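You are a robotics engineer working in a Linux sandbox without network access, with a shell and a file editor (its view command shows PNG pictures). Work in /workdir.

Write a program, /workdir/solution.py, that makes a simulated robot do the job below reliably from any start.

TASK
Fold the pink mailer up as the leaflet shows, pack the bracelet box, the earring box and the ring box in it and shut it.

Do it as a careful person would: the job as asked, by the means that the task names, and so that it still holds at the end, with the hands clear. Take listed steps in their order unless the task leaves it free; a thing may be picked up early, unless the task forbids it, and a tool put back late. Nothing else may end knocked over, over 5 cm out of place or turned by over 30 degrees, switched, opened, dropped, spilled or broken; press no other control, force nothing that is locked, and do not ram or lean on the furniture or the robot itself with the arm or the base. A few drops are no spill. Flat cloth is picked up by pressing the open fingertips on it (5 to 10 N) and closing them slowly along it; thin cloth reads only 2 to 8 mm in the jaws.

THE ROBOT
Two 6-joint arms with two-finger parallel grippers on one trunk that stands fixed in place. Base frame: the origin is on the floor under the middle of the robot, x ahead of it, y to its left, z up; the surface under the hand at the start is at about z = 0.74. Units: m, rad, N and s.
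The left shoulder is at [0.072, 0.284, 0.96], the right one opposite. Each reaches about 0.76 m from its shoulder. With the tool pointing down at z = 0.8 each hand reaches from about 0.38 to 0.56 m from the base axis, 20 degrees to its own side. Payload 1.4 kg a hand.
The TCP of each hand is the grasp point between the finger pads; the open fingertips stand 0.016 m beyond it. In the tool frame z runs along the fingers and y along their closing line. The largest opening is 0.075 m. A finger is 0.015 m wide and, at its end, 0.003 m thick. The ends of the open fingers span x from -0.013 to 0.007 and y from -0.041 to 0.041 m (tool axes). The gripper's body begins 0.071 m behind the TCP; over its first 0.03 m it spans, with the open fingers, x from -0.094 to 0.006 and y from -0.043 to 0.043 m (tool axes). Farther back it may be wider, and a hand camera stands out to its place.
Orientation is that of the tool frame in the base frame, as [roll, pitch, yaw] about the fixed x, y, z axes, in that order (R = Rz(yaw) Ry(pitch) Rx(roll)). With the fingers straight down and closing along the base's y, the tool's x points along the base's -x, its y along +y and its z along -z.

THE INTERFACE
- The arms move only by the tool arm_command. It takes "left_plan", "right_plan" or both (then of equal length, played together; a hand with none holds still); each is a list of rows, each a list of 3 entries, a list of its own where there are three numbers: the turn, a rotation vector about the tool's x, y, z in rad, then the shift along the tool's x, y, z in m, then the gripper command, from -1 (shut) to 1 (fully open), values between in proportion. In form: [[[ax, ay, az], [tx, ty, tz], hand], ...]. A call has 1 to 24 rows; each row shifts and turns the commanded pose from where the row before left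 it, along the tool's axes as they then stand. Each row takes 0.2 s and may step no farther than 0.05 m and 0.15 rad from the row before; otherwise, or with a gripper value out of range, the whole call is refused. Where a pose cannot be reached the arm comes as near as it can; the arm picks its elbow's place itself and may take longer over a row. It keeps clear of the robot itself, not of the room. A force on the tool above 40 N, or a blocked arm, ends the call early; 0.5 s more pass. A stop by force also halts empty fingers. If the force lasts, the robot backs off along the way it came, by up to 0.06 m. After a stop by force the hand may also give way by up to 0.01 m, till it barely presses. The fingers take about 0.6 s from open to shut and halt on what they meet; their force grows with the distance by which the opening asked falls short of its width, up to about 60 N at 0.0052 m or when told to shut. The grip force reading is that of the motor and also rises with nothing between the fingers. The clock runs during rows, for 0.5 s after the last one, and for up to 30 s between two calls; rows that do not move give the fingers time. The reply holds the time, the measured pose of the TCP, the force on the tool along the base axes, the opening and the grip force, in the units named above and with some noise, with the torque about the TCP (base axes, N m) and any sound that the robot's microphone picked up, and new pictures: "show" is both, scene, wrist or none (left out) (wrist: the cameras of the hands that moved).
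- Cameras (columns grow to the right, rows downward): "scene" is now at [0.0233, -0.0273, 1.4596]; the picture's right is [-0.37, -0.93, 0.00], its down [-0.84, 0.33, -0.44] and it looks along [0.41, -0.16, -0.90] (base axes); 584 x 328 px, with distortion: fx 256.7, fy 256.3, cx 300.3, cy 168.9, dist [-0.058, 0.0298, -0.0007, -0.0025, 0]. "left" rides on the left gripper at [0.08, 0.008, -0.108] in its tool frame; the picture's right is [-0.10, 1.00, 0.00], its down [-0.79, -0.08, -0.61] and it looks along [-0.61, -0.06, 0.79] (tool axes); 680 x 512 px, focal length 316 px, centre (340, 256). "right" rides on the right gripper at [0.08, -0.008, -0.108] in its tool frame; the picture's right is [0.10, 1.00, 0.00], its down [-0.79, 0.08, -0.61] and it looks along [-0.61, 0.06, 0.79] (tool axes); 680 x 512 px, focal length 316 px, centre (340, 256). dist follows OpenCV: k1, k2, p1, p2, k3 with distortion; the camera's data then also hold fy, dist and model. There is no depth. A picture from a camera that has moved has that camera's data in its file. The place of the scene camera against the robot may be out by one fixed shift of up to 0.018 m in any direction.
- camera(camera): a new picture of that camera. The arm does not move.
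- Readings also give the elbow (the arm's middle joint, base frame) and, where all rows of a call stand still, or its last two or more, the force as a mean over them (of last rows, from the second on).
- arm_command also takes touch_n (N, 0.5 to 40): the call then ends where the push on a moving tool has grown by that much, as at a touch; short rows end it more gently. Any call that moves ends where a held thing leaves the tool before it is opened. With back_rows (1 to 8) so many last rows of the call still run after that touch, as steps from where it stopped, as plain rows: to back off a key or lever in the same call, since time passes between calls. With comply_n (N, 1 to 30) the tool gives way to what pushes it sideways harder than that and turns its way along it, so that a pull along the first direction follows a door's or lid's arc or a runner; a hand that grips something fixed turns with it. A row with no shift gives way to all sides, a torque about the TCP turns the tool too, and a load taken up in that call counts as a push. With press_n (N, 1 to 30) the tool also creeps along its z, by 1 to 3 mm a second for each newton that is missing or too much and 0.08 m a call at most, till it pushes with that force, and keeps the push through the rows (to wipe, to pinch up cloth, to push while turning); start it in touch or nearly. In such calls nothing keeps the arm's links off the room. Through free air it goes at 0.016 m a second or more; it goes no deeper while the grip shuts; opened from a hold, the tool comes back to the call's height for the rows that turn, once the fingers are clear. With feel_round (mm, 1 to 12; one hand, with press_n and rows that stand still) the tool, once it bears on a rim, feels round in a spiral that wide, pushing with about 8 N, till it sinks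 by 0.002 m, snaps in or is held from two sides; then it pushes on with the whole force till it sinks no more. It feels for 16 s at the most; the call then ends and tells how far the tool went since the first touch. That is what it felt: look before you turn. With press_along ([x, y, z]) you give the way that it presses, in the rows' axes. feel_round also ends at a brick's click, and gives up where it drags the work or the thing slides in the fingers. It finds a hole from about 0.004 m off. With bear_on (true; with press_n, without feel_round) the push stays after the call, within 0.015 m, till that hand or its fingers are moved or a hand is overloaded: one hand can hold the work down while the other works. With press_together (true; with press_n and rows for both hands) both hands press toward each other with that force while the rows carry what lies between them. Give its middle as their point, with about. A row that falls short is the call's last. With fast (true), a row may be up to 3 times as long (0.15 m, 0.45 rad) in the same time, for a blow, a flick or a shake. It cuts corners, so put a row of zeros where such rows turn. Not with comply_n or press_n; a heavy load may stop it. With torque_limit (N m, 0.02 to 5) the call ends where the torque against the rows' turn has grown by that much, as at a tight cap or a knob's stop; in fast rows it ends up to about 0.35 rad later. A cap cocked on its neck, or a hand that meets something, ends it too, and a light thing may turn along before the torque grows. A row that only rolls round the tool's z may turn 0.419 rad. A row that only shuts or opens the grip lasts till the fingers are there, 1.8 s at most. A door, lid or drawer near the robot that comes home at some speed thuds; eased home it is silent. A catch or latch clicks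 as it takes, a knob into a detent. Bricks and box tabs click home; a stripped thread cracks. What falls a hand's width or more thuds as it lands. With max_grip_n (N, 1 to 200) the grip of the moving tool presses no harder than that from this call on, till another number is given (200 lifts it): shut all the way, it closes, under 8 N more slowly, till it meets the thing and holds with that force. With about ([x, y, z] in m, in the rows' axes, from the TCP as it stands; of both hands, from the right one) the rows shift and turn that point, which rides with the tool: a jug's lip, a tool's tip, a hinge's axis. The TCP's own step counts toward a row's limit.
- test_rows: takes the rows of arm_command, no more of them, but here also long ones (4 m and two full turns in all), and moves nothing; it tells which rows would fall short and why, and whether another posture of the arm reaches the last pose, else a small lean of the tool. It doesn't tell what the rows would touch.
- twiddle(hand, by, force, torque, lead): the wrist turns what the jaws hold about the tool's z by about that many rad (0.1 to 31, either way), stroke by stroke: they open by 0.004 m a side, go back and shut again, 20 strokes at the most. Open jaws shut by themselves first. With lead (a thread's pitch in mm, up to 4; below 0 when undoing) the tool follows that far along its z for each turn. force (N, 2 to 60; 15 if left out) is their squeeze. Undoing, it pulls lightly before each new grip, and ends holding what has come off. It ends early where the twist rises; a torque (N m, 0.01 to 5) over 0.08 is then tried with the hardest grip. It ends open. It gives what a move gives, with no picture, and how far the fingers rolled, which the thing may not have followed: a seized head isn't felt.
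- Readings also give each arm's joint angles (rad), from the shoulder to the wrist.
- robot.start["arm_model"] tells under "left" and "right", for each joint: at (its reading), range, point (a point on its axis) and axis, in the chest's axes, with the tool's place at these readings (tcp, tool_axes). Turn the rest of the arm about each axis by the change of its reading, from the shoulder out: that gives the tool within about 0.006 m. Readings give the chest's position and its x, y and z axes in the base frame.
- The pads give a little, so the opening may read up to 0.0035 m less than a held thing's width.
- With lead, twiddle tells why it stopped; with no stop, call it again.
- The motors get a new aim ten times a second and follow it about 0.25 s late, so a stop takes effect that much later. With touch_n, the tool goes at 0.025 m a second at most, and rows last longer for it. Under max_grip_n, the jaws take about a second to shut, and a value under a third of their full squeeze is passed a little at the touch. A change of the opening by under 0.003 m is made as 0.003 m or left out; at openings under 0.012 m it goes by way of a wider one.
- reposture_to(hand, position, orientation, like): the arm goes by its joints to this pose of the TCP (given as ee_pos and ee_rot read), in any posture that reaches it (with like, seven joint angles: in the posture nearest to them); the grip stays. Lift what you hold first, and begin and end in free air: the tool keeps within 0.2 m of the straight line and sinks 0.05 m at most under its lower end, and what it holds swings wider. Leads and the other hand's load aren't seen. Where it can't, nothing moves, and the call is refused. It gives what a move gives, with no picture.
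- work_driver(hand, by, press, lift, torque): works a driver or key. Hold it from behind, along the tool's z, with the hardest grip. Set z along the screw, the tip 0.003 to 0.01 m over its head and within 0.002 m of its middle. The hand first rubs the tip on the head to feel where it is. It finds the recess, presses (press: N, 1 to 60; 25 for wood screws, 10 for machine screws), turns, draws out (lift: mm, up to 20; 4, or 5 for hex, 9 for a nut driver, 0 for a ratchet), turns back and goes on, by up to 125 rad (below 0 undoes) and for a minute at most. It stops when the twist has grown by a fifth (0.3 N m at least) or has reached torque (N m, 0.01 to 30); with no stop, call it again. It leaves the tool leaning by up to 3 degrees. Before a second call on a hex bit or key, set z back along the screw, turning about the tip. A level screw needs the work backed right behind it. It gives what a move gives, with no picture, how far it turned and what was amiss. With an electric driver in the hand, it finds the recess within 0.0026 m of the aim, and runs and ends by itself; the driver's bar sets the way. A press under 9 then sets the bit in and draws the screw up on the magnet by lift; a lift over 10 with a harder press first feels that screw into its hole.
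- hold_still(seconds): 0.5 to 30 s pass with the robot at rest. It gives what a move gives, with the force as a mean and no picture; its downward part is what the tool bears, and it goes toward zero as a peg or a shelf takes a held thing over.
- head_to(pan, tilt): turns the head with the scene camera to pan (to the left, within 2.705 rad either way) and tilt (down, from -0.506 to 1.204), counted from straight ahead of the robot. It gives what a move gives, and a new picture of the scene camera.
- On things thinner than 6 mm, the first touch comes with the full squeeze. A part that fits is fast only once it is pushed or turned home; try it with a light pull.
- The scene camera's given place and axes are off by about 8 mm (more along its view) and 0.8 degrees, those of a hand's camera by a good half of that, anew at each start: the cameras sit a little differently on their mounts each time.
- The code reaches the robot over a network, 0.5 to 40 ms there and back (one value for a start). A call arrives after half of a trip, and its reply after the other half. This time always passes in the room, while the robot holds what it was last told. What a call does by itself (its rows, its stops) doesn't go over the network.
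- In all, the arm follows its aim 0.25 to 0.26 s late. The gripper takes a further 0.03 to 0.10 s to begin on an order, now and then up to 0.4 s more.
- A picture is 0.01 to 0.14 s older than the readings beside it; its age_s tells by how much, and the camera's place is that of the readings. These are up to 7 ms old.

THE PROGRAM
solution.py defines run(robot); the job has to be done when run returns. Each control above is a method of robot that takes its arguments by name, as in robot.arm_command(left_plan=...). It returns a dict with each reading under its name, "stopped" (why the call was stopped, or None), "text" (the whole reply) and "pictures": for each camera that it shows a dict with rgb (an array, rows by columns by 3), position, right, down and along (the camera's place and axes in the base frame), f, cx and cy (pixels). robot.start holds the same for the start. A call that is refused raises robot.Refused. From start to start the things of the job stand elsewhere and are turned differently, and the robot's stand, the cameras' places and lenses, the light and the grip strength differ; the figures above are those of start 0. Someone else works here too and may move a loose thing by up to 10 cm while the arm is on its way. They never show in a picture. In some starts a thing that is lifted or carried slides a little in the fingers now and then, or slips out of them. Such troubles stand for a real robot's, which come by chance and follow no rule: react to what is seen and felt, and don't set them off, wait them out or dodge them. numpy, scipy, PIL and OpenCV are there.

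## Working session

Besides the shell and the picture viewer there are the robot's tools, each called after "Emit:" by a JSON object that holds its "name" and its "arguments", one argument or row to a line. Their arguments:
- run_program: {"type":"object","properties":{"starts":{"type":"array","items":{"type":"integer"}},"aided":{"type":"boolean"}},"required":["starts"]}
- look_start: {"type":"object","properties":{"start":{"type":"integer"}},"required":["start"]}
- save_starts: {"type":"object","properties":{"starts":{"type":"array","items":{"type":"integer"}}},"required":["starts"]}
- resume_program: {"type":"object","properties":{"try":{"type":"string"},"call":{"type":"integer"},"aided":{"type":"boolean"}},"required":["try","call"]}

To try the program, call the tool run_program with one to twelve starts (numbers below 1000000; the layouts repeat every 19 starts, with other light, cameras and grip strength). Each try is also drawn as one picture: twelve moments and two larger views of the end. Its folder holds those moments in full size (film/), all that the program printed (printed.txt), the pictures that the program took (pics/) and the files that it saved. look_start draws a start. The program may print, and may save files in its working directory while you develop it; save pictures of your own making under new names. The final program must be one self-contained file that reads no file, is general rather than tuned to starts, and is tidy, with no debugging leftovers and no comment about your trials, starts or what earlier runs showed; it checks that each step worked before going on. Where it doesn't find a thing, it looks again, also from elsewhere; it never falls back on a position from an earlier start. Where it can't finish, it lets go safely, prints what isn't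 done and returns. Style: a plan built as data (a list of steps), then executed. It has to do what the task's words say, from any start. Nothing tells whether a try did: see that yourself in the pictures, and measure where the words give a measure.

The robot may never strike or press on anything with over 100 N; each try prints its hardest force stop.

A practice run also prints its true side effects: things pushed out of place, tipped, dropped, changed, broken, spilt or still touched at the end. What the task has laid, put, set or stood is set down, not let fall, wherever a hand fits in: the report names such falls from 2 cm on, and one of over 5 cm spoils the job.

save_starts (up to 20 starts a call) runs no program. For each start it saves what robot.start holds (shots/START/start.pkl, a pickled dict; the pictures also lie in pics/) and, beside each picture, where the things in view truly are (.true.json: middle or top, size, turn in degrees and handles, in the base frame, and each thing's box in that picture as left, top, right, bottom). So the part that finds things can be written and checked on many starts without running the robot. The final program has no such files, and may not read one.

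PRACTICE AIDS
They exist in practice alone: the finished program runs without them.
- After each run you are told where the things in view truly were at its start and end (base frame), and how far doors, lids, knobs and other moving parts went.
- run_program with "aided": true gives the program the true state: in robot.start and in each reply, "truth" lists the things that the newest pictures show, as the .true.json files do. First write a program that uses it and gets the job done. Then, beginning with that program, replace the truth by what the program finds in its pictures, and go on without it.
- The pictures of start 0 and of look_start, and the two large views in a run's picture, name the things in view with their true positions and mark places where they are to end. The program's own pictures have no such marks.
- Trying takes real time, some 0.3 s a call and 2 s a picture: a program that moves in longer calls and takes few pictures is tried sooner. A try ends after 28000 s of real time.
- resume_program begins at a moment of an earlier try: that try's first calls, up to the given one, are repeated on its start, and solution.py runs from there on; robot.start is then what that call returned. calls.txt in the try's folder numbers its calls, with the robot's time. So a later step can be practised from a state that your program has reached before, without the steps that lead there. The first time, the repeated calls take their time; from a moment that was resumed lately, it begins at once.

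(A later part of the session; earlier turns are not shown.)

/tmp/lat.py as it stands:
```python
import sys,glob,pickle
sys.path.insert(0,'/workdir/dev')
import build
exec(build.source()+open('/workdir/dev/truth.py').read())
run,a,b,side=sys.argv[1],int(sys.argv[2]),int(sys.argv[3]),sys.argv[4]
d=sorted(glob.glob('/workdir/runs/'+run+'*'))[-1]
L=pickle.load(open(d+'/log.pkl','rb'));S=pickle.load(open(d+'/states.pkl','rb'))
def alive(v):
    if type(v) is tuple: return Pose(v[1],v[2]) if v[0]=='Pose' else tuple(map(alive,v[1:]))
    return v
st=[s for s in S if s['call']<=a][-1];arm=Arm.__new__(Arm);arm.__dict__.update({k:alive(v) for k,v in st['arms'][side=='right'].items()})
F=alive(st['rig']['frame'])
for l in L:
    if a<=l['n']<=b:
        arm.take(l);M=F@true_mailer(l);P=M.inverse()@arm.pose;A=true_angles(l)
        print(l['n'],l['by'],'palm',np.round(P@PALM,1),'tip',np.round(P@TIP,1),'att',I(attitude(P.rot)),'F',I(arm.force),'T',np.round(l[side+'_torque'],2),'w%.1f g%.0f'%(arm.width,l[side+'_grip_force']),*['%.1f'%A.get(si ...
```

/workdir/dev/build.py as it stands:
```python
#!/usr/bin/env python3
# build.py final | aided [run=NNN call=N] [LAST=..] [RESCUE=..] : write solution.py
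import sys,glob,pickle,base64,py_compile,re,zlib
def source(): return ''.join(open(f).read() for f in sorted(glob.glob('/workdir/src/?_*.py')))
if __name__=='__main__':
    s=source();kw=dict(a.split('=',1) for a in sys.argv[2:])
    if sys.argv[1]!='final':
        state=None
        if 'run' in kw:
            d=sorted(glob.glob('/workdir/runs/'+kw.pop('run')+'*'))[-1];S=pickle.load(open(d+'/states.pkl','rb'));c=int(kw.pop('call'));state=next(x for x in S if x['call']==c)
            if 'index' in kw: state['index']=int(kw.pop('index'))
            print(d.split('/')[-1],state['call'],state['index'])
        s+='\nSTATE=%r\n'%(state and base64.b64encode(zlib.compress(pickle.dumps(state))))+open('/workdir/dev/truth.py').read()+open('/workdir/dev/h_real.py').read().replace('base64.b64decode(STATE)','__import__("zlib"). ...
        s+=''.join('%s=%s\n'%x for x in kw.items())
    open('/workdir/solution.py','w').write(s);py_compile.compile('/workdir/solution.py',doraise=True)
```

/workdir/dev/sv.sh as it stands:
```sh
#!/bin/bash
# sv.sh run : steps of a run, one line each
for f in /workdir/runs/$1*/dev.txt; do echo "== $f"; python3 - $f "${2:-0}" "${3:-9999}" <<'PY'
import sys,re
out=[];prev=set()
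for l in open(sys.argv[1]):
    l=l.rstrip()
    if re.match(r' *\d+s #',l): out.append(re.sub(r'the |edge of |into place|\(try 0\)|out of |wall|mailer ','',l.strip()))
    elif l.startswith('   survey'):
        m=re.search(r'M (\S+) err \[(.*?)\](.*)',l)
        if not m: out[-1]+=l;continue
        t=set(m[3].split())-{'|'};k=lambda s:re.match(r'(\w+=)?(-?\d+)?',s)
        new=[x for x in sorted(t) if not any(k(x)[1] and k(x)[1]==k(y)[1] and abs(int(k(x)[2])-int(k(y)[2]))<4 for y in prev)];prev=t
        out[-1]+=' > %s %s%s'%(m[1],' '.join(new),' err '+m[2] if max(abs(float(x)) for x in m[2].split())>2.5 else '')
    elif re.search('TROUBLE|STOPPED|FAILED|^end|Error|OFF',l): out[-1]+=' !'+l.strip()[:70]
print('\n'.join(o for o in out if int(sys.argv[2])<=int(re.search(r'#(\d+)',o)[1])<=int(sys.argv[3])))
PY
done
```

```bash
cd /workdir; cat src/e_plan.py
```

```text
# ---------------------------------------------------------------- getting one's bearings

SIGHTS = (((0, 60, 150), 0, 0, 0), ((20, 120, 110), 40, -10, 0), ((-40, 60, 130), 10, -25, -70),
          ((-10, 30, 130), 0, 0, -30), ((-20, 60, 120), 25, -5, 70), ((-30, 80, 100), 30, -30, 10))
FIXED = (0.01, 0.01, 0.01)


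def calibrate(rig, arm):
    """Look at the flat blank from several sides to learn where the hand and its camera truly are."""
    mailer, s, sights = rig.mailer, arm.sign, []
    blank = mailer.pose
    frame = on_table(min(380, blank.at[0] + 40), blank.at[1] / 3, 0)
    for (x, y, z), tilt, lean, roll in SIGHTS:
        spot = Spot((x, s * y, z), ry(lean) @ rx(-s * tilt) @ rz(s * roll) @ DOWN, opening=WIDE)
        view, = rig.views(rig.go(arm, spot, WAIT, frame=frame, show='wrist'))
        mailer.search(view, 0.2, 90, np.arange(-9, 10, 3))
        view.pose, view.doubt, mailer.pose = blank @ mailer.pose.inverse() @ view.pose, np.repeat((30, 6), 3), blank
        covariance = mailer.refine([view], (25, 15, 8, 5, 3, 2, 2), place_doubt=FIXED)[-6:, -6:]
        shown, missing = mailer.agreement([view])
        if shown > 2 * missing + 20:
            tips = view.fingertips(view.project(fingertips(arm.width), arm.mount))
            sights.append(Sight(view, arm.read, arm.joints, arm.width, covariance, tips))
            arm.calibrate(sights)
    rig.go(arm, Spot((250, s * 380, 220), DOWN, opening=WIDE), frame=BASE, step=40)
    if len(sights) < 4:
        raise Trouble(f'the {arm.side} camera did not make out the blank')


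def get_bearings(rig):
    """Find the blank, calibrate the arms and the cameras against it, and map the table."""
    mailer = rig.mailer
    rig.call('head_to', pan=0.0, tilt=1.11)
    mailer.refine([rig.find(mailer)], (15, 8, 4, 3))
    for arm in rig.arms:
        arm.errors = np.zeros_like(arm.errors)
        calibrate(rig, arm)
    scene = rig.look_from(*VANTAGES[0])[0]
    shown, missing = mailer.agreement([scene], slack=5)
    if missing > shown / 2:
        raise Trouble('the mailer was moved meanwhile')

    shift = np.r_[(10, 0) - (rig.left.errors[6:8] + rig.right.errors[6:8]) / 2, 0]
    mailer.pose = Pose(shift) @ mailer.pose
    for arm in rig.arms:
        arm.errors[6:9] += shift
        arm.aim = None
    given, scene.pose, scene.doubt = scene.pose, Pose(shift) @ scene.pose, np.repeat((10, 1), 3)
    mailer.refine([scene], (8, 5, 3, 3), place_doubt=FIXED)
    rig.scene_mount = rig.scene_mount @ given.inverse() @ scene.pose

    views = rig.look_from(*VANTAGES[0]) + rig.look_from(*VANTAGES[1])
    for box in rig.boxes.values():
        if not any(box.search(view, SURELY_THERE[box.name]) for view in views[::3]):
            rig.find(box)
    bare = np.max([view.from_above(view.like('table')) for view in views], 0) > 0.5
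    bare |= distance_to([corners for thing in (mailer, *rig.boxes.values()) for corners in thing.outlines(thing.pose)]) < 20
    rig.bare_table = cv2.medianBlur(bare.astype(np.uint8), 7)
    rig.table_front = MAP[(rig.bare_table.mean(1) > 0.3).argmax(), 0, 0]


def distance_to(outlines):
    """How far each cell of the map lies from the nearest of some outlines."""
    free = np.ones(MAP.shape[:2], np.uint8)
    for corners in outlines:
        cv2.fillPoly(free, [np.rint((corners - MAP[0, 0])[:, 1::-1] / CELL).astype(np.int32)], 0)
    return CELL * cv2.distanceTransform(free, cv2.DIST_L2, 5)


# ---------------------------------------------------------------- where the work is done

# A place for the mailer, how far off it may be in x, y and yaw, and the room that it and the hands need there.
Station = namedtuple('Station', 'x y yaw leeway room')
FLAT = Station(322, -30, -11, (15, 25, 6.5), [(-125, 290, -150, 150), (-65, 65, -245, 245), (55, 285, -272, -150)])
WALLS = Station(402, 0, 0, (22, 25, 7), [(-170, 160, -160, 160), (-65, 65, -235, 235), (-25, 100, -330, 330)])
FRONT = WALLS._replace(x=410, leeway=(14, 25, 7))
TRAY = Station(368, -22, 0, (12, 14, 3.5), [])


def place_of(rig, station):
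    return on_table(max(station.x, min(rig.table_front + 105, 350)), station.y, station.yaw)


def has_arrived(rig, station):
    gaps = rig.mailer.pose.change_to(place_of(rig, station))[[0, 1, 5]]
    return all(np.abs(gaps) / station.leeway <= 1 + rig.attempt / 3)


def has_lip(rig, side):
    return rig.mailer.angles[f'{side} inner wall'] >= 13


def towing_arm(rig, station):
    """The arm that can best take hold of the mailer and pull it to a station."""
    def merit(arm):
        here, side, pinch = rig.mailer.pose, arm.side, pinch_spot(arm.sign, *INNER_WALL)
        ease = flap_grip(rig, arm, place_of(rig, station))[0]
        if not has_lip(rig, side):
            ease = min(ease, *(arm.comfort(pinch._replace(rot=rx(arm.sign * roll) @ DOWN), here) for roll in (0, 24)))
        pull = arm.sign * (station.y - here.at[1]) / 50
        return (min(ease, 3 * ease) + pull + 25 * has_lip(rig, side) + 200 * rig.latched(side) - 20 * arm.shortfalls
                - 100 * (rig.mailer.angles[f'{side} lid wing'] > 45))

    return max(rig.arms, key=merit)


def slide(rig, station):
    arm = towing_arm(rig, station)
    (slide_by_wall if rig.latched(arm.side) else slide_by_flap)(rig, arm, place_of(rig, station))


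def patches(pose, rectangles):
    return [pose @ np.c_[sheet(*rectangle), np.zeros(4)] for rectangle in rectangles]


def room_needed(rig, station):
    """What the blank and the hands sweep on the way to a station, and while they work there."""
    here, goal = rig.mailer.pose, place_of(rig, station)
    if has_arrived(rig, station):
        return patches(here, station.room)
    s = towing_arm(rig, station).sign
    return patches(goal, station.room) + [outline for pose in (here, *glide(here, goal)) for outline in (
        *patches(pose, [(-30, 40, s * 150, s * 255)]), *rig.mailer.outlines(pose))]


def boxes_in_the_way(rig, station):
    distance = distance_to(room_needed(rig, station))
    return [box for box in rig.loose_boxes()
            if not box.pose or distance[distance_to(box.outlines(box.pose)[:1]) == 0].min() < 8]


def clear_the_way(rig, station):
    for box in rig.loose_boxes():
        if not box.pose:
            rig.find(box)
    for box in boxes_in_the_way(rig, station):
        park(rig, box, room_needed(rig, station) + patches(place_of(rig, WALLS), WALLS.room))
        rig.stand_by(*rig.arms)


# ---------------------------------------------------------------- the boxes

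# A box's place in the mailer, the way the hand's camera points there, the hand's possible tilts toward that
# side, and the ways, counted from the box's length, in which the camera may point when the box is taken.
Slot = namedtuple('Slot', 'x y heading tilts quarters')
SLOTS = {'bracelet box': Slot(4, 0, 180, (28,), (0, 180)),
         'earring box': Slot(0, -44, -90, (10, -8), (90, 270)),
         'ring box': Slot(-6, 44, 90, (10, -8), (0, 90, 180, 270))}
Grip = namedtuple('Grip', 'ease arm frame tilt')


def on_box(tilt, height=0, opening=0):
    """The fingertips astride a box, in a frame at its foot whose x points to the hand's camera."""
    return Spot((0, 0, 4 + 6 * abs(sin(tilt)) + height), ry(tilt) @ rz(180) @ DOWN, TIP, opening)


def grip_frames(box):
    return [box.pose @ Pose(rot=rz(quarter)) for quarter in SLOTS[box.name].quarters]


def ease_at(arm, tilt, frame):
    return min(arm.comfort(on_box(tilt, height), frame) for height in (0, 100))


def best_grip(rig, box, tilts, goal):
    """The arm and the grip that are most at ease both where the box lies and at its goal."""
    grips = [Grip(min(ease_at(arm, tilt, frame), ease_at(arm, tilt, goal)), arm, frame, tilt)
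             for arm, frame, tilt in product(rig.arms, grip_frames(box), tilts)]
    return max(grips, key=lambda grip: min(grip.ease, 25) + grip.tilt / 10 + grip.arm.sign * box.pose.at[1] / 20)


def look_at(rig, arm, box, spot, frame):
    views = rig.views(rig.go(arm, spot, WAIT, frame=frame, show='wrist'))
    if not box.search(views[0], SURELY_THERE[box.name], 130):
        box.pose = None
        raise Trouble(f'the {box.name} is not where it was')
    box.settle(views)
    box.refine(views, (3, 2, 2))


def pick_up(rig, box, grip):
    """Come down on a box, looking on the way as it may be moved meanwhile, and grip it."""
    _, arm, frame, tilt = grip
    width, height = BOXES[box.name][SLOTS[box.name].quarters[0] == 0], 100
    for _ in range(6):
        look_at(rig, arm, box, on_box(tilt, height, width + 20), frame)
        before, frame = frame, min(grip_frames(box), key=lambda other: abs(frame.change_to(other)[5]))
        if height < 50 and before.near(frame, 8, 8):
            break
        height = 35 if before.near(frame, 40, 45) else 100
    rig.go(arm, on_box(tilt, 22, width + 20), on_box(tilt, 0, width + 20), WAIT, frame=frame, step=12)
    rig.go(arm, on_box(tilt), WAIT, WAIT, WAIT, frame=frame, max_grip_n=22)
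    if abs(arm.width - width + 1) > 5:
        raise Trouble(f'the fingers missed the {box.name}')
    return frame, width


def move_box(rig, box, grip, goal, way):
    """Carry a box along a way of frames and heights, lower it there and set it down at a goal close by."""
    _, arm, _, tilt = grip
    frame, width = pick_up(rig, box, grip)
    rig.go(arm, *[Spot(place @ on_box(tilt, height).at, place.rot @ on_box(tilt).rot)
                  for place, height in [(frame, 28), *way]], WAIT, frame=Pose(), step=20, carrying=True)
    if arm.width < width - 8:
        raise Trouble(f'the {box.name} slipped from the fingers')
    free, over = arm.force[2], way[-1][0]
    for place, height in (over, 12), (over, 4), (goal, 2), (goal, -1):
        rig.go(arm, on_box(tilt, height), WAIT, frame=place, step=6, carrying=True)
        if arm.force[2] > free + 10:
            break
    rig.go(arm, on_box(tilt, height, width + 7), WAIT, WAIT, on_box(tilt, 30, width + 7), frame=place, step=10,
           max_grip_n=200)
    box.pose = on_table(*goal.at[:2], 0)
    look_at(rig, arm, box, on_box(tilt, 90, width + 7), goal)


def park(rig, box, keep_clear):
    """Put a box down on the nearest bare piece of table that is out of the way and well within reach."""
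    others = [other.outlines(other.pose)[0] for other in rig.loose_boxes() if other is not box]
    room = np.minimum(distance_to(keep_clear + others) - 12, CELL * cv2.distanceTransform(rig.bare_table, cv2.DIST_L2, 5))
    free = (room > np.hypot(*BOXES[box.name][:2]) / 2 + 12) & (MAP[..., 0] < 520)
    places = MAP[::6, ::6][free[::6, ::6]]
    for x, y, _ in sorted(places, key=lambda place: np.linalg.norm(place - box.pose.at)):
        arm = rig.left if y > 0 else rig.right
        for goal in [on_table(x, y, arm.sign * heading) for heading in (180, 135)]:
            if max(ease_at(arm, tilt, goal) for tilt in SLOTS[box.name].tilts) > 12:
                grip = best_grip(rig, box, (10, -15), goal)
                if grip.ease > 2:
                    return move_box(rig, box, grip, goal, [(goal, 28)])
    raise Trouble(f'there is no free place for the {box.name}')


def pack(rig, name):
    box, slot, mailer = rig.boxes[name], SLOTS[name], rig.mailer.pose
    if not box.pose:
        rig.find(box)

    def place(x, y):
        return mailer @ Pose((x, y, CARD), rz(slot.heading))

    goal, over = place(slot.x, slot.y), place(slot.x, slot.y + 7 * np.sign(slot.y))
    if best_grip(rig, box, slot.tilts, goal).ease < 2:
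        park(rig, box, patches(mailer, WALLS.room))
    beside = place(-10, 170 * np.sign((mailer.inverse() @ box.pose.at)[1]))
    move_box(rig, box, best_grip(rig, box, slot.tilts, goal), goal, [(beside, 28), (beside, 74), (over, 74), (over, 26)])
    x, y, _ = (mailer.inverse() @ box.outlines(box.pose)[0]).T
    if x.min() > -52 and x.max() < 60 and np.abs(y).max() < 78:
        rig.packed.add(name)


# ---------------------------------------------------------------- the plan

# What is done, how to tell that it is done, how it is likely to leave the creases, and what has to hold before.
Step = namedtuple('Step', 'name action done outcomes needs', defaults=((), ()))
TRIES = 4


def fold(name, action, crease, least, outcome, needs):
    """A step that is done once a crease rests at some angle at least."""
    return Step(name, action, lambda rig: rig.mailer.angles[crease] >= least, [outcome], needs)


def at(station):
    """The steps that get the mailer to a station, with room around it."""
    def side(rig):
        return towing_arm(rig, station).side

    clear = Step('move the boxes out of the way', partial(clear_the_way, station=station),
                 lambda rig: not station.room or not boxes_in_the_way(rig, station))
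    lip = Step('lift an edge to pull by', lambda rig: lift_inner_wall(rig, side(rig)),
               lambda rig: has_lip(rig, side(rig)), [{'left inner wall': 0, 'right inner wall': 0}], [clear])
    return [clear, Step('slide the mailer into place', partial(slide, station=station),
                        partial(has_arrived, station=station), [], [lip, clear]), clear]


def make_plan():
    lips = {side: Step(f'lift the edge of the {side} inner wall', partial(lift_inner_wall, side=side),
                       partial(has_lip, side=side), [{f'{side} inner wall': 18}]) for side in SIDES}
    wing = fold('lift the edge of the right wing', lift_wing, 'right lid wing', 14, {'right lid wing': 16}, at(FLAT))
    back_crease = fold('crease the back wall', crease_back_wall, 'back wall', 22, {'back wall': 28}, [wing, *at(FLAT)])
    ears = {side: [fold(f'fold the {side} {end} ear in', partial(action, side=side), f'{side} {end} ear', 72,
                        {f'{side} {end} ear': 85}, at(WALLS))
                   for end, action in (('back', fold_back_ear), ('front', fold_front_ear))] for side in SIDES}
    return [
        Step('find the mailer and the boxes', get_bearings, lambda rig: rig.table_front),
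        *[lip._replace(needs=at(FLAT)) for lip in lips.values()],
        fold('crease the front wall', crease_front_wall, 'front wall', 14, {'front wall': 22}, [wing, *at(FLAT)]),
        fold('raise the back wall', raise_back_wall, 'back wall', 62,
             {'back wall': 78, 'lid': -16, 'left back ear': -6, 'right back ear': -6}, [back_crease, *at(FLAT)]),
        fold('raise the front wall', raise_front_wall, 'front wall', 72, {'front wall': 83}, at(FRONT)),
        *ears['right'], *ears['left'],
        *[Step(f'roll the {side} side wall over and latch it', partial(roll_side, side=side),
               partial(Rig.latched, side=side), [finished_side(side), sprung_side(side)],
               [*ears[side], lips[side], *at(WALLS)]) for side in ('right', 'left')],
        *[Step(f'pack the {name}', partial(pack, name=name), lambda rig, name=name: name in rig.packed, [], at(TRAY))
          for name in BOXES],
        fold('fold the right wing', crease_right_wing, 'right lid wing', 82, {'right lid wing': 92}, at(TRAY)),
        fold('fold the tuck flap', crease_tuck_flap, 'tuck flap', 40, {'tuck flap': 58}, at(TRAY)),
        fold('fold the left wing and shut the lid', shut_lid, 'lid', 84,
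             {'lid': 90, 'tuck flap': 90, 'left lid wing': 90, 'right lid wing': 90}, at(TRAY))]


def carry_out(rig, step):
    """Try a step till the pictures show that it is done."""
    for attempt in range(TRIES + 1):
        rig.attempt = attempt
        if step.done(rig):
            return
        if attempt == TRIES:
            raise Trouble(f'could not {step.name}')
        for earlier in step.needs:
            carry_out(rig, earlier)
        rig.attempt = attempt
        if step.done(rig):
            return
        try:
            step.action(rig)
        except Trouble as trouble:
            print(f'Trying to {step.name}: {trouble}')
            rig.let_go()
        if rig.table_front:
            rig.survey(step.outcomes)


def run(robot):
    rig, plan = Rig(robot), make_plan()
    for index, step in enumerate(plan):
        try:
            carry_out(rig, step)
        except Trouble as trouble:
            rig.let_go()
            print(f'Stopped: {trouble}. Not done: ' + '; '.join(step.name for step in plan[index:]))
            return
    print('The mailer is folded, packed and shut.')
```

```bash
cd /workdir; cat src/a_geometry.py; cat src/b_vision.py
```

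```text
"""Fold the pink mailer, pack the three jewellery boxes in it and shut it.

Lengths are in mm, angles in degrees and forces in N. In the mailer's frame x points
from the front wall to the lid, y to the left and z up from the table.
"""
import re
from collections import namedtuple
from contextlib import contextmanager
from functools import partial
from itertools import product, zip_longest

import cv2
import numpy as np
from scipy.optimize import least_squares
from scipy.spatial.transform import Rotation

TABLE = 740.0
CARD = 3.0
UP = np.array([0.0, 0.0, 1.0])
DOWN = np.diag([-1.0, 1.0, -1.0])
SIDES = {'left': 1, 'right': -1}


class Trouble(Exception):
    """A step could not be finished."""


# ---------------------------------------------------------------- geometry

def vec(*values):
    return np.array(values, float)


def unit(v):
    return v / (np.linalg.norm(v, axis=-1, keepdims=True) + 1e-12)


def sin(degrees):
    return np.sin(np.radians(degrees))


def cos(degrees):
    return np.cos(np.radians(degrees))


def tan(degrees):
    return np.tan(np.radians(degrees))


def ramp(x, table):
    """The value at x of the broken line through a table {x: value}."""
    return float(np.interp(x, list(table), list(table.values())))


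def series(first, last, step):
    """Evenly spaced values after first, up to last."""
    return np.linspace(first, last, max(1, round(abs(last - first) / step)) + 1)[1:]


def turn(axis, degrees):
    """Rotation matrix about a unit axis."""
    x, y, z = axis
    k = np.array([[0, -z, y], [z, 0, -x], [-y, x, 0]], float)
    return np.eye(3) + sin(degrees) * k + (1 - cos(degrees)) * k @ k


rx, ry, rz = (partial(turn, axis) for axis in np.eye(3))


def exp_rot(v):
    """Rotation matrix of a rotation vector."""
    return turn(unit(v), np.linalg.norm(v))


def log_rot(rot):
    """Rotation vector of a rotation matrix."""
    return np.degrees(Rotation.from_matrix(rot).as_rotvec())


class Pose:
    """A rigid frame: its origin and its axes."""

    def __init__(self, at=(0, 0, 0), rot=np.eye(3)):
        self.at, self.rot = np.array(at, float), rot

    def __matmul__(self, other):
        if isinstance(other, Pose):
            return Pose(self.at + self.rot @ other.at, self.rot @ other.rot)
        return np.asarray(other, float) @ self.rot.T + self.at

    @property
    def yaw(self):
        return np.degrees(np.arctan2(self.rot[1, 0], self.rot[0, 0]))

    def inverse(self):
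        return Pose(-self.rot.T @ self.at, self.rot.T)

    def nudged(self, change):
        return Pose(self.at + change[:3], exp_rot(change[3:]) @ self.rot)

    def change_to(self, other):
        return np.r_[other.at - self.at, log_rot(other.rot @ self.rot.T)]

    def near(self, other, distance, angle):
        change = self.change_to(other)
        return np.linalg.norm(change[:3]) <= distance and np.linalg.norm(change[3:]) <= angle


def on_table(x, y, yaw):
    return Pose((x, y, TABLE), rz(yaw))


# ---------------------------------------------------------------- pictures

ANY = (-9, -8, 8, 9)
COLOURS = {  # soft ranges of lightness, warmth and pinkness, counted from the table's
    'table': ((-1.0, -0.7, 8, 9), (-0.22, -0.12, 0.35, 0.5), (-0.25, -0.15, 0.12, 0.22)),
    'mailer': (ANY, (-0.38, -0.22, 8, 9), (0.1, 0.36, 8, 9)),
    'bracelet box': ((-0.9, -0.6, 8, 9), (-0.42, -0.3, -0.14, -0.05), (-0.2, -0.1, 0.2, 0.3)),
    'earring box': (ANY, (-9, -8, -0.65, -0.3), (-9, -8, -0.4, -0.15)),
    'ring box': (ANY, (-9, -8, -0.3, -0.15), (0.2, 0.5, 8, 9))}
CELL = 2.5
MAP = np.moveaxis(np.mgrid[100:800:CELL, -640:640:CELL, TABLE:TABLE + 1], 0, -1)[:, :, 0]


def given_pose(picture):
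    axes = np.c_[picture['right'], picture['down'], picture['along']]
    return Pose(1000 * np.array(picture['position']), Rotation.from_matrix(axes).as_matrix())


def sample(image, pixels):
    """An image's values at a two-dimensional array of pixels; NaN outside it."""
    pixels = np.clip(pixels, -9, 9999).astype(np.float32)
    return cv2.remap(image, pixels[..., 0], pixels[..., 1], cv2.INTER_LINEAR, borderValue=np.nan)


class View:
    """A picture, the pose of its camera and how far that pose may be off (mm, degrees)."""

    def __init__(self, picture, pose, doubt):
        self.pose, self.doubt = pose, np.repeat(doubt, 3)
        self.focal = vec(picture['f'], picture.get('fy', picture['f']))
        self.centre = vec(picture['cx'], picture['cy']) - 0.5
        self.dist = np.array(picture.get('dist', np.zeros(5)), float)
        blurred = cv2.GaussianBlur(np.asarray(picture['rgb'], np.float32), (0, 0), 0.6)
        red, green, blue = cv2.split(np.log(blurred + 6))
        tones = (red + green + blue) / 3, red - blue, red + blue - 2 * green
        spots = self.project(MAP[64:200:3, 76:436:3])
        light, warm, pink = samples = np.array([sample(tone, spots) for tone in tones])
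        wood = (light > 4.2) & (warm > 0.1) & (pink < 0.1)
        table = np.median(samples[:, wood], 1) if wood.sum() > 30 else (5.0, 0.35, -0.09)
        self.tones = [tone - np.float32(level) for tone, level in zip(tones, table)]
        self.likeness = {}

    def like(self, name):
        """How much each pixel has the colour of a thing, from 0 to 1."""
        if name not in self.likeness:
            parts = [np.interp(tone, span, (0, 1, 1, 0)) for tone, span in zip(self.tones, COLOURS[name])]
            self.likeness[name] = np.prod(parts, 0).astype(np.float32)
        return self.likeness[name]

    def project(self, points, pose=None):
        pose = pose or self.pose
        seen = (points - pose.at) @ pose.rot
        x, y = np.moveaxis(seen[..., :2] / np.maximum(seen[..., 2:], 1.0), -1, 0)
        k1, k2, p1, p2, k3 = self.dist
        r = np.minimum(x * x + y * y, 3.0)
        s = 1 + k1 * r + k2 * r ** 2 + k3 * r ** 3
        return self.centre + self.focal * np.stack([x * s + 2 * p1 * x * y + p2 * (r + 2 * x * x),
                                                    y * s + 2 * p2 * x * y + p1 * (r + 2 * y * y)], -1)

    def from_above(self, image, height=0.0):
        """An image of this view laid out on the map, at a height above the table."""
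        return np.nan_to_num(sample(image, self.project(MAP + height * UP)))

    def pixels(self, length, at):
        """How many pixels a length at some place spans."""
        return max(2, round(length * self.focal[0] / np.linalg.norm(at - self.pose.at)))

    def fingertips(self, expected):
        """The pixels of the two fingertips, which are dark and point up the picture."""
        tips = []
        for u, v in expected.astype(int) - 30:
            patch = cv2.resize(np.exp(self.tones[0][v:v + 60, u:u + 60]), None, fx=4, fy=4,
                               interpolation=cv2.INTER_CUBIC)
            dark = patch < np.percentile(patch, (3, 65)).mean()
            _, labels, stats, _ = cv2.connectedComponentsWithStats(dark.astype(np.uint8))
            rows, columns = np.nonzero(labels == 1 + stats[1:, cv2.CC_STAT_AREA].argmax())
            tips.append((u + (columns[rows < rows.min() + 10].mean() + 0.5) / 4 - 0.5, v + rows.min() / 4 - 0.5))
        return np.array(tips)


# ---------------------------------------------------------------- things made of panels

Panel = namedtuple('Panel', 'parent crease way outline')
Edges = namedtuple('Edges', 'points pixels normals owners open spans')


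def sheet(x0, x1, y0, y1):
    return [(x0, y0), (x1, y0), (x1, y1), (x0, y1)]


def mirrored(half):
    return half + [(x, -y) for x, y in half[::-1]]


def mailer_panels():
    """Each panel's parent, a point of its crease, the way it points and its outline, all when flat."""
    ear = [(59.3, 89.8), (114.7, 89.8), (112.7, 117), (99, 141.5), (62, 141.5), (59.3, 138.5)]
    wing = [(120, 81.7), (219.7, 81.7), (201.6, 133.3), (165.8, 133.2), (153.6, 126.1), (140.4, 116.5),
            (129.3, 105.7), (122.2, 94.4)]
    tuck = [(227.4, 77), (261.3, 77), (270.6, 73.6), (277.1, 67.7), (281.1, 58.6)]
    inner = [(53.7, 161), (50.7, 218.8), (40, 218.8), (39, 221.5), (19, 221.5), (18, 218.8)]
    panels = {'base': Panel(None, (0, 0), (1, 0), sheet(-56.6, 56.6, -93.3, 93.3)),
              'front wall': Panel('base', (-56.6, 0), (-1, 0), sheet(-116.8, -56.6, -89.8, 89.8)),
              'back wall': Panel('base', (56.6, 0), (1, 0), sheet(56.6, 117.5, -89.8, 89.8)),
              'lid': Panel('back wall', (117.5, 0), (1, 0), sheet(117.5, 227.4, -81.7, 81.7)),
              'tuck flap': Panel('lid', (227.4, 0), (1, 0), mirrored(tuck))}
    for side, s in SIDES.items():
        for name, parent, (x0, y0), outline in (
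                ('front ear', 'front wall', (-87, 89.8), [(-x, y) for x, y in ear]),
                ('back ear', 'back wall', (87, 89.8), ear),
                ('lid wing', 'lid', (170, 81.7), wing),
                ('outer wall', 'base', (0, 93.3), sheet(-57.4, 57.4, 93.3, 154.3)),
                ('wall top', f'{side} outer wall', (0, 154.3), sheet(-53.7, 53.7, 154.3, 161)),
                ('inner wall', f'{side} wall top', (0, 161), inner + [(-x, y) for x, y in inner[::-1]])):
            panels[f'{side} {name}'] = Panel(parent, (x0, s * y0), (0, s), [(x, s * y) for x, y in outline])
    return panels


def box_panels(length, width, height):
    x, y = length / 2, width / 2
    return {'top': Panel(None, (0, 0), (1, 0), sheet(-x, x, -y, y)),
            'far': Panel('top', (x, 0), (1, 0), sheet(x, x + height, -y, y)),
            'near': Panel('top', (-x, 0), (-1, 0), sheet(-x - height, -x, -y, y)),
            'left': Panel('top', (0, y), (0, 1), sheet(-x, x, y, y + height)),
            'right': Panel('top', (0, -y), (0, -1), sheet(-x, x, -y - height, -y))}


class Thing:
    """Flat panels joined by creases: where they lie, how they are folded, and how to see both."""

    RASTER = 320

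    def __init__(self, name, panels, level, thickness, angle=0.0):
        self.name, self.panels, self.level, self.thickness = name, panels, level, thickness
        self.names = list(panels)
        self.pose, self.angles = None, dict.fromkeys(self.names[1:], angle)
        self.labels = np.full((2 * self.RASTER, 2 * self.RASTER), -1, np.int16)
        self.carries = np.eye(len(panels), dtype=bool)
        rim = []
        for index, panel in enumerate(panels.values()):
            outline = np.array(panel.outline, float)
            cv2.fillPoly(self.labels, [np.rint(outline + self.RASTER).astype(np.int32)], index)
            if panel.parent:
                self.carries[:, index] |= self.carries[:, self.names.index(panel.parent)]
            for a, b in zip(outline, np.roll(outline, -1, 0)):
                normal = unit(b - a)[::-1] * (1, -1)
                normal *= np.sign(normal @ (a - outline.mean(0)))
                count = round(np.linalg.norm(b - a) / 5)
                rim += [(*(a + (b - a) * (i + 0.5) / count), level, *normal, 0, index) for i in range(count)]
        rim = np.array(rim)
        self.rim, self.outward, self.owners = rim[:, :3], rim[:, 3:6], rim[:, 6].astype(int)

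    def hinge(self, name):
        """A point of a panel's crease and the crease's axis, when flat."""
        (x, y), (dx, dy) = self.panels[name].crease, self.panels[name].way
        return vec(x, y, self.level), vec(dy, -dx, 0)

    def unfold(self, angles, pose=Pose()):
        """Each panel's pose for these crease angles."""
        poses = {}
        for name, panel in self.panels.items():
            point, axis = self.hinge(name)
            rot = turn(axis, angles.get(name, 0.0))
            poses[name] = poses.get(panel.parent, pose) @ Pose(point - rot @ point, rot)
        return poses

    def outlines(self, pose):
        return [frame @ [(x, y, self.level) for x, y in self.panels[name].outline]
                for name, frame in self.unfold(self.angles, pose).items()]

    def search(self, view, least, radius=900, yaws=None):
        """Put the thing where its silhouette best covers its colour, if it fits better than least there."""
        own, small = view.like(self.name), self.name != 'mailer'
        ground = np.maximum(view.like('table'), small * view.like('mailer'))
        centre, eye, fits = self.pose.at if self.pose else vec(380, 0, TABLE), view.pose.at, []
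        half = 36 if small else 150
        window = tuple(slice(max(0, int(middle - radius / CELL) - half), int(middle + radius / CELL) + half)
                       for middle in (centre - MAP[0, 0])[:2] / CELL)
        image, places = view.from_above(own - ground * (1 - own), self.level)[window], MAP[window]
        allowed = (np.linalg.norm(places - centre, axis=2) <= radius) & (places[..., 0] < 640)
        for yaw in np.arange(-90, 90, 6) if yaws is None else self.pose.yaw + yaws:
            inside = np.zeros((2 * half + 1, 2 * half + 1), np.uint8)
            for corners in self.outlines(Pose(centre, rz(yaw))):
                shadow = eye + (corners - eye) * (eye[2] - TABLE - self.level) / (eye[2] - corners[:, 2:])
                cv2.fillPoly(inside, [np.rint((shadow - centre)[:, 1::-1] / CELL + half).astype(np.int32)], 1)
            ring = cv2.dilate(inside, np.ones((11, 11))) - inside
            within, around = (cv2.filter2D(image, -1, np.float32(mask / (mask.sum() + 1)),
                                           borderType=cv2.BORDER_CONSTANT) for mask in (inside, ring))
            fit = np.maximum(within, 0) * np.maximum(-around if small else 1 - around / 4, 0) * allowed
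            fits.append((fit.max(), *places.reshape(-1, 3)[fit.argmax()][:2], yaw))
        fit, *place = max(fits)
        if fit > least:
            self.pose = on_table(*place)
        return fit > least

    def edges(self, view, frames):
        """The points of the panels' rims that should show as edges in a view."""
        rots, origins = np.array([f.rot for f in frames]), np.array([f.at for f in frames])
        eyes = ((view.pose.at - origins)[:, None] @ rots)[:, 0]
        faces = self.level + np.sign(eyes[:, 2] - self.level) * self.thickness / 2

        def placed(points):
            return (rots[self.owners] @ points[..., None])[..., 0] + origins[self.owners]

        def first_hit(points):
            rays = (points - view.pose.at) @ rots
            depths = (faces - eyes[:, 2])[:, None] / (rays[..., 2] + 1e-9)
            hits = eyes[:, None, :2] + depths[..., None] * rays[..., :2]
            cells = np.clip(np.rint(hits) + self.RASTER, 0, 2 * self.RASTER - 1).astype(int)
            met = (self.labels[cells[..., 1], cells[..., 0]] == np.arange(len(frames))[:, None]) & (depths > 0)
            return np.where(met.any(0), np.where(met, depths, np.inf).argmin(0), -1)

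        rim = np.c_[self.rim[:, :2], faces[self.owners]]
        points, inner = placed(rim), placed(rim - 2 * self.outward)
        behind, axes = first_hit(placed(rim + 6 * self.outward)), rots[:, :, 2]
        shown = ((first_hit(inner) == self.owners)
                 & (np.abs((unit(points - view.pose.at) * axes[self.owners]).sum(1)) > 0.15)
                 & ((behind < 0) | (np.abs((axes[behind] * axes[self.owners]).sum(1)) < 0.8)))
        pixels = view.project(points)
        along = view.project(placed(rim + np.cross(self.outward, UP))) - pixels
        normals = unit(along[:, ::-1] * (1, -1))
        normals *= np.sign(((pixels - view.project(inner)) * normals).sum(1))[:, None]
        spans = np.minimum(1, np.linalg.norm(along, axis=1))
        return Edges(*(values[shown] for values in (points, pixels, normals, self.owners, behind < 0, spans)))

    def contrast(self, view, edges, reach):
        """How strong an edge shows at each offset within reach, and whether the place is in sight."""
        spots = edges.pixels[:, None] + np.arange(-reach - 6, reach + 7)[:, None] * edges.normals[:, None]
        own, table, light = (sample(image, spots) for image in (view.like(self.name), view.like('table'), view.tones[0]))

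        def mean(values, first, last):
            return np.mean([values[:, 6 + j:7 + j + 2 * reach] for j in range(first, last + 1)], 0)

        inside = mean(own, -4, -2)
        fall = (mean(own, -2, -1) - mean(own, 1, 2)) * np.clip(2 * (inside - mean(own, 4, 6)), 0, 1) / 0.6
        shade = np.abs(mean(light, -2, -1) - mean(light, 1, 2)) * inside / 0.2
        covered = (mean(light, 4, 6) < -0.9) & (mean(own, 4, 6) < 0.5)
        strength = np.where(edges.open[:, None], fall, shade) * ~covered
        return np.nan_to_num(strength), np.maximum(inside, mean(table, -4, -2))[:, reach] > 0.5

    def agreement(self, views, below=None, slack=2.5):
        """How many edge points, of all panels or of those that a crease carries, show and how many don't."""
        frames, shown, missing = list(self.unfold(self.angles, self.pose).values()), 0.0, 0.0
        for view in views:
            edges = self.edges(view, frames)
            if len(edges.points):
                strength, in_sight = self.contrast(view, edges, view.pixels(slack, self.pose.at))
                weights = edges.spans * in_sight * self.carries[self.names.index(below) if below else 0][edges.owners]
                match = np.clip(strength.max(1), 0, 1)
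                shown, missing = shown + weights @ match, missing + weights @ (1 - match)
        return shown, missing

    def scan(self, views, name):
        """Set one crease to the angle at which the edges of the panels that it carries show best."""
        guess, scores = self.angles[name], []
        angles = [guess, *range(-24, 125, 4)]
        for self.angles[name] in angles:
            scores.append(np.subtract(*self.agreement(views, name, slack=4)) - 0.03 * abs(self.angles[name] - guess))
        self.angles[name] = angles[np.argmax(scores)]

    def settle(self, views):
        """Shift and turn the thing a little to where its edges show best."""
        start, scores = self.pose, []
        shifts = list(product(range(-12, 13, 3), range(-12, 13, 3), [0], [0], [0], (-8, 0, 8)))
        for shift in shifts:
            self.pose = start.nudged(vec(*shift))
            scores.append(np.subtract(*self.agreement(views, slack=1.5)))
        self.pose = start.nudged(vec(*shifts[np.argmax(scores)]))

    def refine(self, views, reaches, doubts=None, place_doubt=(20, 20, 8)):
        """Fit the place, the creases in doubt and the views' poses to the edges; gives the covariance."""
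        doubts = doubts or {}
        spreads = np.r_[place_doubt, list(doubts.values()), np.ravel([view.doubt for view in views])]
        first_view, total = 3 + len(doubts), np.zeros(len(spreads))
        for reach in reaches:
            frames = self.unfold(self.angles, self.pose)
            rows = [np.zeros((0, len(spreads) + 3))]
            for number, view in enumerate(views):
                edges, span = self.edges(view, list(frames.values())), view.pixels(reach, self.pose.at) + 1
                points = edges.points
                if not len(points):
                    continue
                found, offsets = strongest(self.contrast(view, edges, span)[0])
                pull = np.stack([((view.project(points + step) - edges.pixels) * edges.normals).sum(1)
                                 for step in np.eye(3)], 1)
                slope = np.zeros((len(points), len(spreads)))
                slope[:, :3] = np.c_[pull[:, :2], np.radians(np.cross(points - self.pose.at, pull)[:, 2])]
                for column, name in enumerate(doubts, 3):
                    point, axis = self.hinge(name)
                    swing = np.cross(points - frames[name] @ point, pull) @ frames[name].rot @ axis
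                    slope[:, column] = np.radians(swing) * self.carries[self.names.index(name)][edges.owners]
                column = first_view + 6 * number
                slope[:, column:column + 6] = -np.c_[pull, np.radians(np.cross(points - view.pose.at, pull))]
                trust = np.where(edges.open, 1.0, 0.3) * edges.spans
                rows.append(np.c_[offsets, trust, np.full(len(points), max(0.7, span / 4)), slope][found])
            rows = np.concatenate(rows)
            (gaps, trust, noise), slope, step = rows[:, :3].T, rows[:, 3:], np.zeros(len(spreads))
            for loose in (4, 2, 1, 1, 1):
                weights = trust / ((loose * noise) ** 2 + (gaps - slope @ step) ** 2)
                covariance = np.linalg.inv(slope.T * weights @ slope + np.diag(spreads ** -2.0))
                step = covariance @ (slope.T @ (weights * gaps) - total / spreads ** 2)
            total += step
            self.pose = self.pose.nudged(vec(*step[:2], 0, 0, 0, step[2]))
            for name, change in zip(doubts, step[3:]):
                self.angles[name] += change
            for view, change in zip(views, step[first_view:].reshape(-1, 6)):
                view.pose = view.pose.nudged(change)
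        return covariance


def strongest(strength):
    """For each row of edge strengths: whether it has a peak, and the peak's offset from the middle."""
    reach, rows = strength.shape[1] // 2, np.arange(len(strength))
    offsets = np.arange(-reach, reach + 1)
    best = (strength / (1 + (offsets / reach) ** 2 / 2)).argmax(1)
    a, b, c = (strength[rows, np.clip(best, 1, 2 * reach - 1) + j] for j in (-1, 0, 1))
    fraction = np.clip(0.5 * (a - c) / np.minimum(a - 2 * b + c, -1e-6), -0.7, 0.7)
    return (b > 0.4) & (np.abs(offsets[best]) < reach), offsets[best] + fraction
```

```bash
cd /workdir; dev/sv.sh 071
```

```text
== /workdir/runs/071_start1/dev.txt
0s #0 [0] find and boxes  > 341,-65,-21 
56s #20 [1] move boxes way  > 341,-65,-21 
103s #45 [1] lift an edge to pull by  > 338,-63,-22 Li=18
132s #59 [1] slide   > 325,-33,-11 
159s #70 [2] lift right inner   > 320,-38,-11 Ri=9
183s #81 [2] lift right inner  (try 1) > 314,-44,-10 Ri=20
209s #92 [3] lift right wing  > 313,-44,-9 Rw=16
239s #104 [3] crease front   > 313,-45,-9 Rw=20 f=16
271s #115 [4] crease back   > 317,-48,-9 b=24
300s #125 [4] raise back   > 318,-48,-9 b=75 lid=-14
337s #135 [5] move boxes way  > 318,-48,-9 
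366s #148 [5] slide   > 415,-3,-1 
394s #159 [5] raise front   > 426,-9,6 Rbe=-2 b=71 f=84
429s #169 [6] fold right back ear in  > 426,-9,6 Rbe=84
467s #180 [7] fold right front ear in  > 426,-9,6 Rfe=81
506s #191 [8] fold left back ear in  > 426,-9,6 Lbe=84
545s #202 [9] fold left front ear in  > 426,-9,6 Lfe=85
585s #213 [10] roll right side  over and latch it  > 420,-25,8 OFF Rbe=90 Rfe=90 Ri=87+12 Ro=90 Rt=92-12 Rw=13 b=86
656s #247 [11] slide   > 411,-3,1 OFF f=81
676s #251 [11] roll left side  over and latch it  > 412,-1,1 Lfe=90 Li=109-10 Lo=90 Lt=69+11 OFF f=88
732s #279 [12] slide   > 376,-21,0 Lbe=85+5 Lfe=85+5 Li=65+35 Lo=52+38 Lt=49+31 OFF
750s #283 [12] pack bracelet box  > 377,-20,0 
778s #296 [12] pack bracelet box (try 1) !TROUBLE the bracelet box is not where it was > 377,-20,0 
793s #303 [12] pack bracelet box (try 2) !TROUBLE the bracelet box is not where it was > 377,-20,0 
808s #309 [12] pack bracelet box (try 3) !TROUBLE the bracelet box is not where it was > 377,-20,0  !STOPPED could not pack the bracelet box !end 824s
== /workdir/runs/071_start16/dev.txt
0s #0 [0] find and boxes  > 258,-134,14 
56s #20 [1] move boxes way  > 258,-134,14 
84s #33 [1] lift an edge to pull by  > 253,-141,15 Ri=18
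110s #44 [1] slide   > 314,-30,-10 
140s #55 [1] lift left inner   > 306,-28,-11 Li=12
168s #68 [1] lift left inner  (try 1) > 304,-25,-12 Li=23
196s #81 [3] lift right wing  > 307,-22,-11 
217s #90 [3] lift right wing (try 1) > 309,-19,-10 
239s #99 [3] lift right wing (try 2) > 313,-21,-11 Rw=3
266s #110 [3] lift right wing (try 3) > 312,-23,-10 Rw=20
297s #123 [3] crease front   > 312,-26,-10 f=17
330s #134 [4] crease back   > 315,-29,-10 b=24
359s #144 [4] raise back   > 317,-30,-10 b=76 lid=-16
397s #154 [5] slide   > 403,-2,-1 
428s #165 [5] raise front   > 415,-8,7 Rbe=-2 b=71 f=82
463s #175 [6] fold right back ear in  > 416,-8,7 Rbe=84 err -2.7 -0.7  0. 
501s #186 [7] fold right front ear in  > 415,-8,7 Rfe=86
540s #197 [8] fold left back ear in  > 415,-8,7 Lbe=84
579s #208 [9] fold left front ear in  > 416,-8,7 Lfe=85
619s #219 [10] roll right side  over and latch it  > 415,-11,7 Rbe=90 Rfe=90 Ri=92+7 Ro=90 Rt=87-7 Rw=16 b=86
689s #251 [11] roll left side  over and latch it  > 415,-8,9 Lo=1+3 Lt=-1-32 OFF
753s #279 [11] slide   > 397,2,0 
773s #283 [11] roll left side  over and latch it (try 1) > 396,3,1 Lo=1+3 Lt=-1-29 OFF
829s #311 [11] roll left side  over and latch it (try 2) > 396,4,1 OFF
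894s #339 [11] roll left side  over and latch it (try 3) > 396,5,1 OFF !STOPPED could not roll the left side wall over and latch it !end 958s
== /workdir/runs/071_start18/dev.txt
0s #0 [0] find and boxes  > 380,-184,-33 
57s #20 [1] lift an edge to pull by  > 372,-184,-31 Ri=14
84s #31 [1] slide   !TROUBLE a hand fell short of its way > 372,-184,-31 
115s #44 [1] slide  (try 1) !TROUBLE a hand fell short of its way > 372,-184,-31 
144s #57 [1] slide  (try 2) !TROUBLE a hand fell short of its way > 372,-184,-31 
172s #70 [1] lift an edge to pull by  !TROUBLE the left hand cannot reach > 370,-189,-31 
202s #86 [1] slide  (try 3) !TROUBLE a hand fell short of its way > 370,-189,-31  !STOPPED could not slide the mailer into place !end 232s
== /workdir/runs/071_start4/dev.txt
0s #0 [0] find and boxes  > 443,-67,-15 
57s #20 [1] move boxes way  > 443,-67,-15 
104s #45 [1] lift an edge to pull by  > 443,-66,-16 Ri=13
132s #58 [1] lift an edge to pull by (try 1) > 441,-67,-15 Ri=22
159s #70 [1] slide   > 337,-33,-12 
189s #81 [1] lift left inner   > 332,-31,-13 Li=17
218s #95 [3] lift right wing  > 323,-26,-9 Rw=9
249s #107 [3] lift right wing (try 1) > 323,-30,-8 Rw=25
279s #120 [3] crease front   > 310,-29,-9 Rw=19 f=-3
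314s #131 [3] slide   !TROUBLE a hand fell short of its way > 310,-29,-9 
342s #143 [3] slide  (try 1) > 335,-35,-11 Li=20+3 err  0.1 -3.1  0.1
368s #154 [3] crease front  (try 1) > 335,-36,-11 Rw=26 f=76
402s #165 [4] crease back   > 338,-38,-11 b=24
433s #175 [4] raise back   > 339,-39,-11 b=75 lid=-15
472s #185 [6] move boxes way  > 339,-39,-11 
502s #198 [6] slide   > 384,-8,-1 
529s #209 [6] fold right back ear in  > 384,-9,-1 Rbe=83 b=69
566s #220 [7] fold right front ear in  > 384,-9,-1 Rfe=3
606s #231 [7] fold right front ear in (try 1) > 384,-9,-1 
646s #242 [7] fold right front ear in (try 2) > 384,-9,-1 
687s #253 [7] fold right front ear in (try 3) > 384,-9,-1  !STOPPED could not fold the right front ear in !end 728s
== /workdir/runs/071_start6/dev.txt
0s #0 [0] find and boxes  > 369,-6,17 
56s #20 [1] move boxes way  > 369,-6,17 
102s #45 [1] lift an edge to pull by  > 365,-10,19 Ri=11
132s #59 [1] lift an edge to pull by (try 1) > 360,-15,21 Ri=23
161s #72 [1] slide   > 344,-23,-11 
189s #83 [1] lift left inner   > 342,-22,-11 Li=16
215s #96 [3] lift right wing  > 339,-17,-10 Rw=2
247s #110 [3] lift right wing (try 1) > 341,-19,-10 
274s #122 [3] lift right wing (try 2) > 338,-17,-9 Rw=15
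305s #135 [3] crease front   > 339,-18,-9 Rw=22 f=17
338s #146 [4] crease back   > 342,-21,-9 b=24
367s #156 [4] raise back   > 343,-22,-9 b=75 lid=-16
404s #166 [5] move boxes way  > 343,-22,-9 
433s #179 [5] slide   > 414,2,-1 
461s #190 [5] raise front   > 424,-3,5 Rbe=-2 f=82
495s #200 [6] fold right back ear in  > 424,-3,5 Rbe=83
533s #211 [7] fold right front ear in  > 424,-3,5 Rfe=85
573s #222 [8] fold left back ear in  > 424,-3,5 Lbe=85
611s #233 [9] fold left front ear in  > 424,-3,5 Lfe=85
651s #244 [10] roll right side  over and latch it  > 418,-26,8 Rbe=90 Rfe=90 Ri=93+6 Ro=90 Rt=86-6 Rw=15 b=86 f=86
720s #277 [11] slide   > 413,2,1 f=82
741s #281 [11] roll left side  over and latch it  > 414,3,0 Lbe=90 Lfe=90 Li=104-5 Lo=90 Lt=75+5
796s #309 [12] slide   > 378,-17,0 
816s #313 [12] pack bracelet box  > 378,-17,0 
845s #326 [13] pack earring box  > 378,-17,0 
875s #339 [14] pack ring box  > 378,-17,0 Rbe=90
906s #352 [15] fold right wing  > 376,-17,1 Lbe=90 Rw=91 b=89
940s #361 [16] fold tuck flap  > 370,-19,0 Rbe=90 tuck=60
964s #367 [17] fold left wing and shut lid    survey 5s M 367,-26,2 Lbe=90 Lfe=90 Li=100 Lo=90 Lt=80 Lw=67 Rbe=90 Rfe=90 Ri=100 Ro=90 Rt=80 Rw=68 b=91 f=86 lid=91 tuck=88 !end 1048s
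== /workdir/runs/071_start9/dev.txt
0s #0 [0] find and boxes  > 367,22,31 
56s #20 [1] move boxes way  > 367,22,31 
104s #45 [1] lift an edge to pull by  > 364,25,31 Li=15
129s #55 [1] slide   !TROUBLE a hand fell short of its way > 364,26,31 
158s #67 [1] slide  (try 1) !TROUBLE a hand fell short of its way > 364,26,31 
186s #79 [1] slide  (try 2) !TROUBLE a hand fell short of its way > 364,26,31 
213s #91 [1] lift an edge to pull by  > 358,19,34 Ri=19
238s #105 [1] slide  (try 3) !TROUBLE the right hand cannot reach > 358,19,34  !STOPPED could not slide the mailer into place !end 257s
```

```bash
cd /workdir; python3 /tmp/lat.py 071_start1 251 279 left | cut -c1-190; grep -n -i click runs/071_start1/dev.txt | cut -c1-200; echo; python3 /tmp/lat.py 071_start6 290 306 left | cut -c1-190; grep -n -i click runs/071_start6/dev.txt | cut -c1-200
```

```text
292:    242 646s latch  r(13,-93,4) F(8,3,29) w12.5 g0  heard: click, click :: 428,-14,5 Rbe=90 Rfe=90 Ri=98 Ro=90 Rt=82 Rw=13 b=83

290 latch palm [-44.2  87.6  61.6] tip [18.9 87.1 15.4] att -1,-49,2 F 3,-2,12 T [-0.  -0.1 -0.1] w13.6 g8 89.5 71.3 102.8 b0
291 latch palm [-46.3  88.9  59. ] tip [16.3 88.3 12.1] att -1,-49,2 F 0,-3,21 T [ 0.1  0.9 -0. ] w13.6 g8 89.5 71.4 102.9 b0
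292 latch palm [-47.3  90.2  56.6] tip [15.1 89.   9.4] att -1,-48,2 F 5,-6,23 T [0.7 2.1 0.5] w11.6 g19 89.6 69.9 106.2 b0
293 latch palm [-49.2  90.7  54. ] tip [12.9 89.5  6.4] att -1,-48,2 F 8,-7,28 T [0.9 2.5 0.6] w11.3 g16 89.6 69.9 106.5 b0
294 latch palm [-49.5  90.4  53.7] tip [12.5 89.1  5.9] att -1,-48,2 F 6,-4,29 T [0.3 2.3 0.1] w11.0 g22 89.7 70.0 106.8 b0
295 latch palm [-49.1  90.5  53.5] tip [13.1 88.8  6. ] att -2,-48,2 F -1,1,33 T [-0.1  1.8 -0.2] w12.8 g0 89.7 70.1 106.8 b0
296 latch palm [-48.   91.1  54.5] tip [13.9 89.9  6.7] att -1,-48,2 F 2,0,26 T [-0.1  1.3 -0.1] w12.8 g2 89.7 70.0 106.9 b0
297 latch palm [-49.8  90.   53.6] tip [12.1 87.9  5.7] att -2,-48,1 F 5,-1,30 T [-0.1  2.4 -0.4] w11.3 g20 90.2 69.3 107.6 b0
298 latch palm [-49.2  90.5  53.8] tip [12.6 88.2  6. ] att -2,-48,1 F 3,1,29 T [-0.2  1.8 -0.5] w11.0 g19 89.8 69.9 107.3 b0
299 latch palm [-49.6  90.2  53.8] tip [12.2 87.8  5.9] att -2,-48,0 F 3,0,29 T [-0.2  1.8 -0.6] w10.7 g27 89.8 70.0 107.4 b0
300 latch palm [-49.4  89.8  53.6] tip [12.5 87.7  5.9] att -2,-48,2 F 2,-2,31 T [ 0.2  1.9 -0. ] w13.3 g0 89.7 70.1 107.3 b0
301 latch palm [-48.9  89.8  54.4] tip [13.  88.   6.6] att -2,-48,1 F 1,0,26 T [-0.   1.6  0. ] w13.6 g0 89.7 70.0 107.3 b0
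302 latch palm [-49.6  89.9  53.8] tip [12.1 87.8  5.8] att -2,-48,1 F 1,2,29 T [-0.2  1.6 -0.5] w10.7 g25 90.1 69.6 107.9 b0
303 latch palm [-49.7  90.3  53.6] tip [12.1 87.9  5.7] att -2,-48,0 F 0,2,31 T [-0.3  1.6 -0.6] w10.7 g24 90.0 69.7 108.0 b0
304 latch palm [-49.   90.5  54.3] tip [12.8 88.4  6.3] att -2,-48,0 F 0,2,28 T [-0.3  1.1 -0.6] w10.4 g24 90.1 69.5 108.3 b0
305 latch palm [-39.7  88.6  67.8] tip [22.3 88.1 20.1] att 0,-48,0 F 0,1,-6 T [-0.1 -0.4  0. ] w8.7 g34 89.8 74.7 105.6 b0
306 latch palm [-41.6 101.7 166.5] tip [ 20.3 101.8 118.7] att 0,-48,0 F 0,-1,-3 T [-0.1 -0.1  0. ] w74.8 g0 89.7 74.6 104.5 b88
328:    272 711s latch  r(14,-99,5) F(9,1,31) w11.9 g0  heard: click, click :: 431,-7,2 Rbe=90 Ri=97 Ro=90 Rt=84 Rw=15 b=84
```

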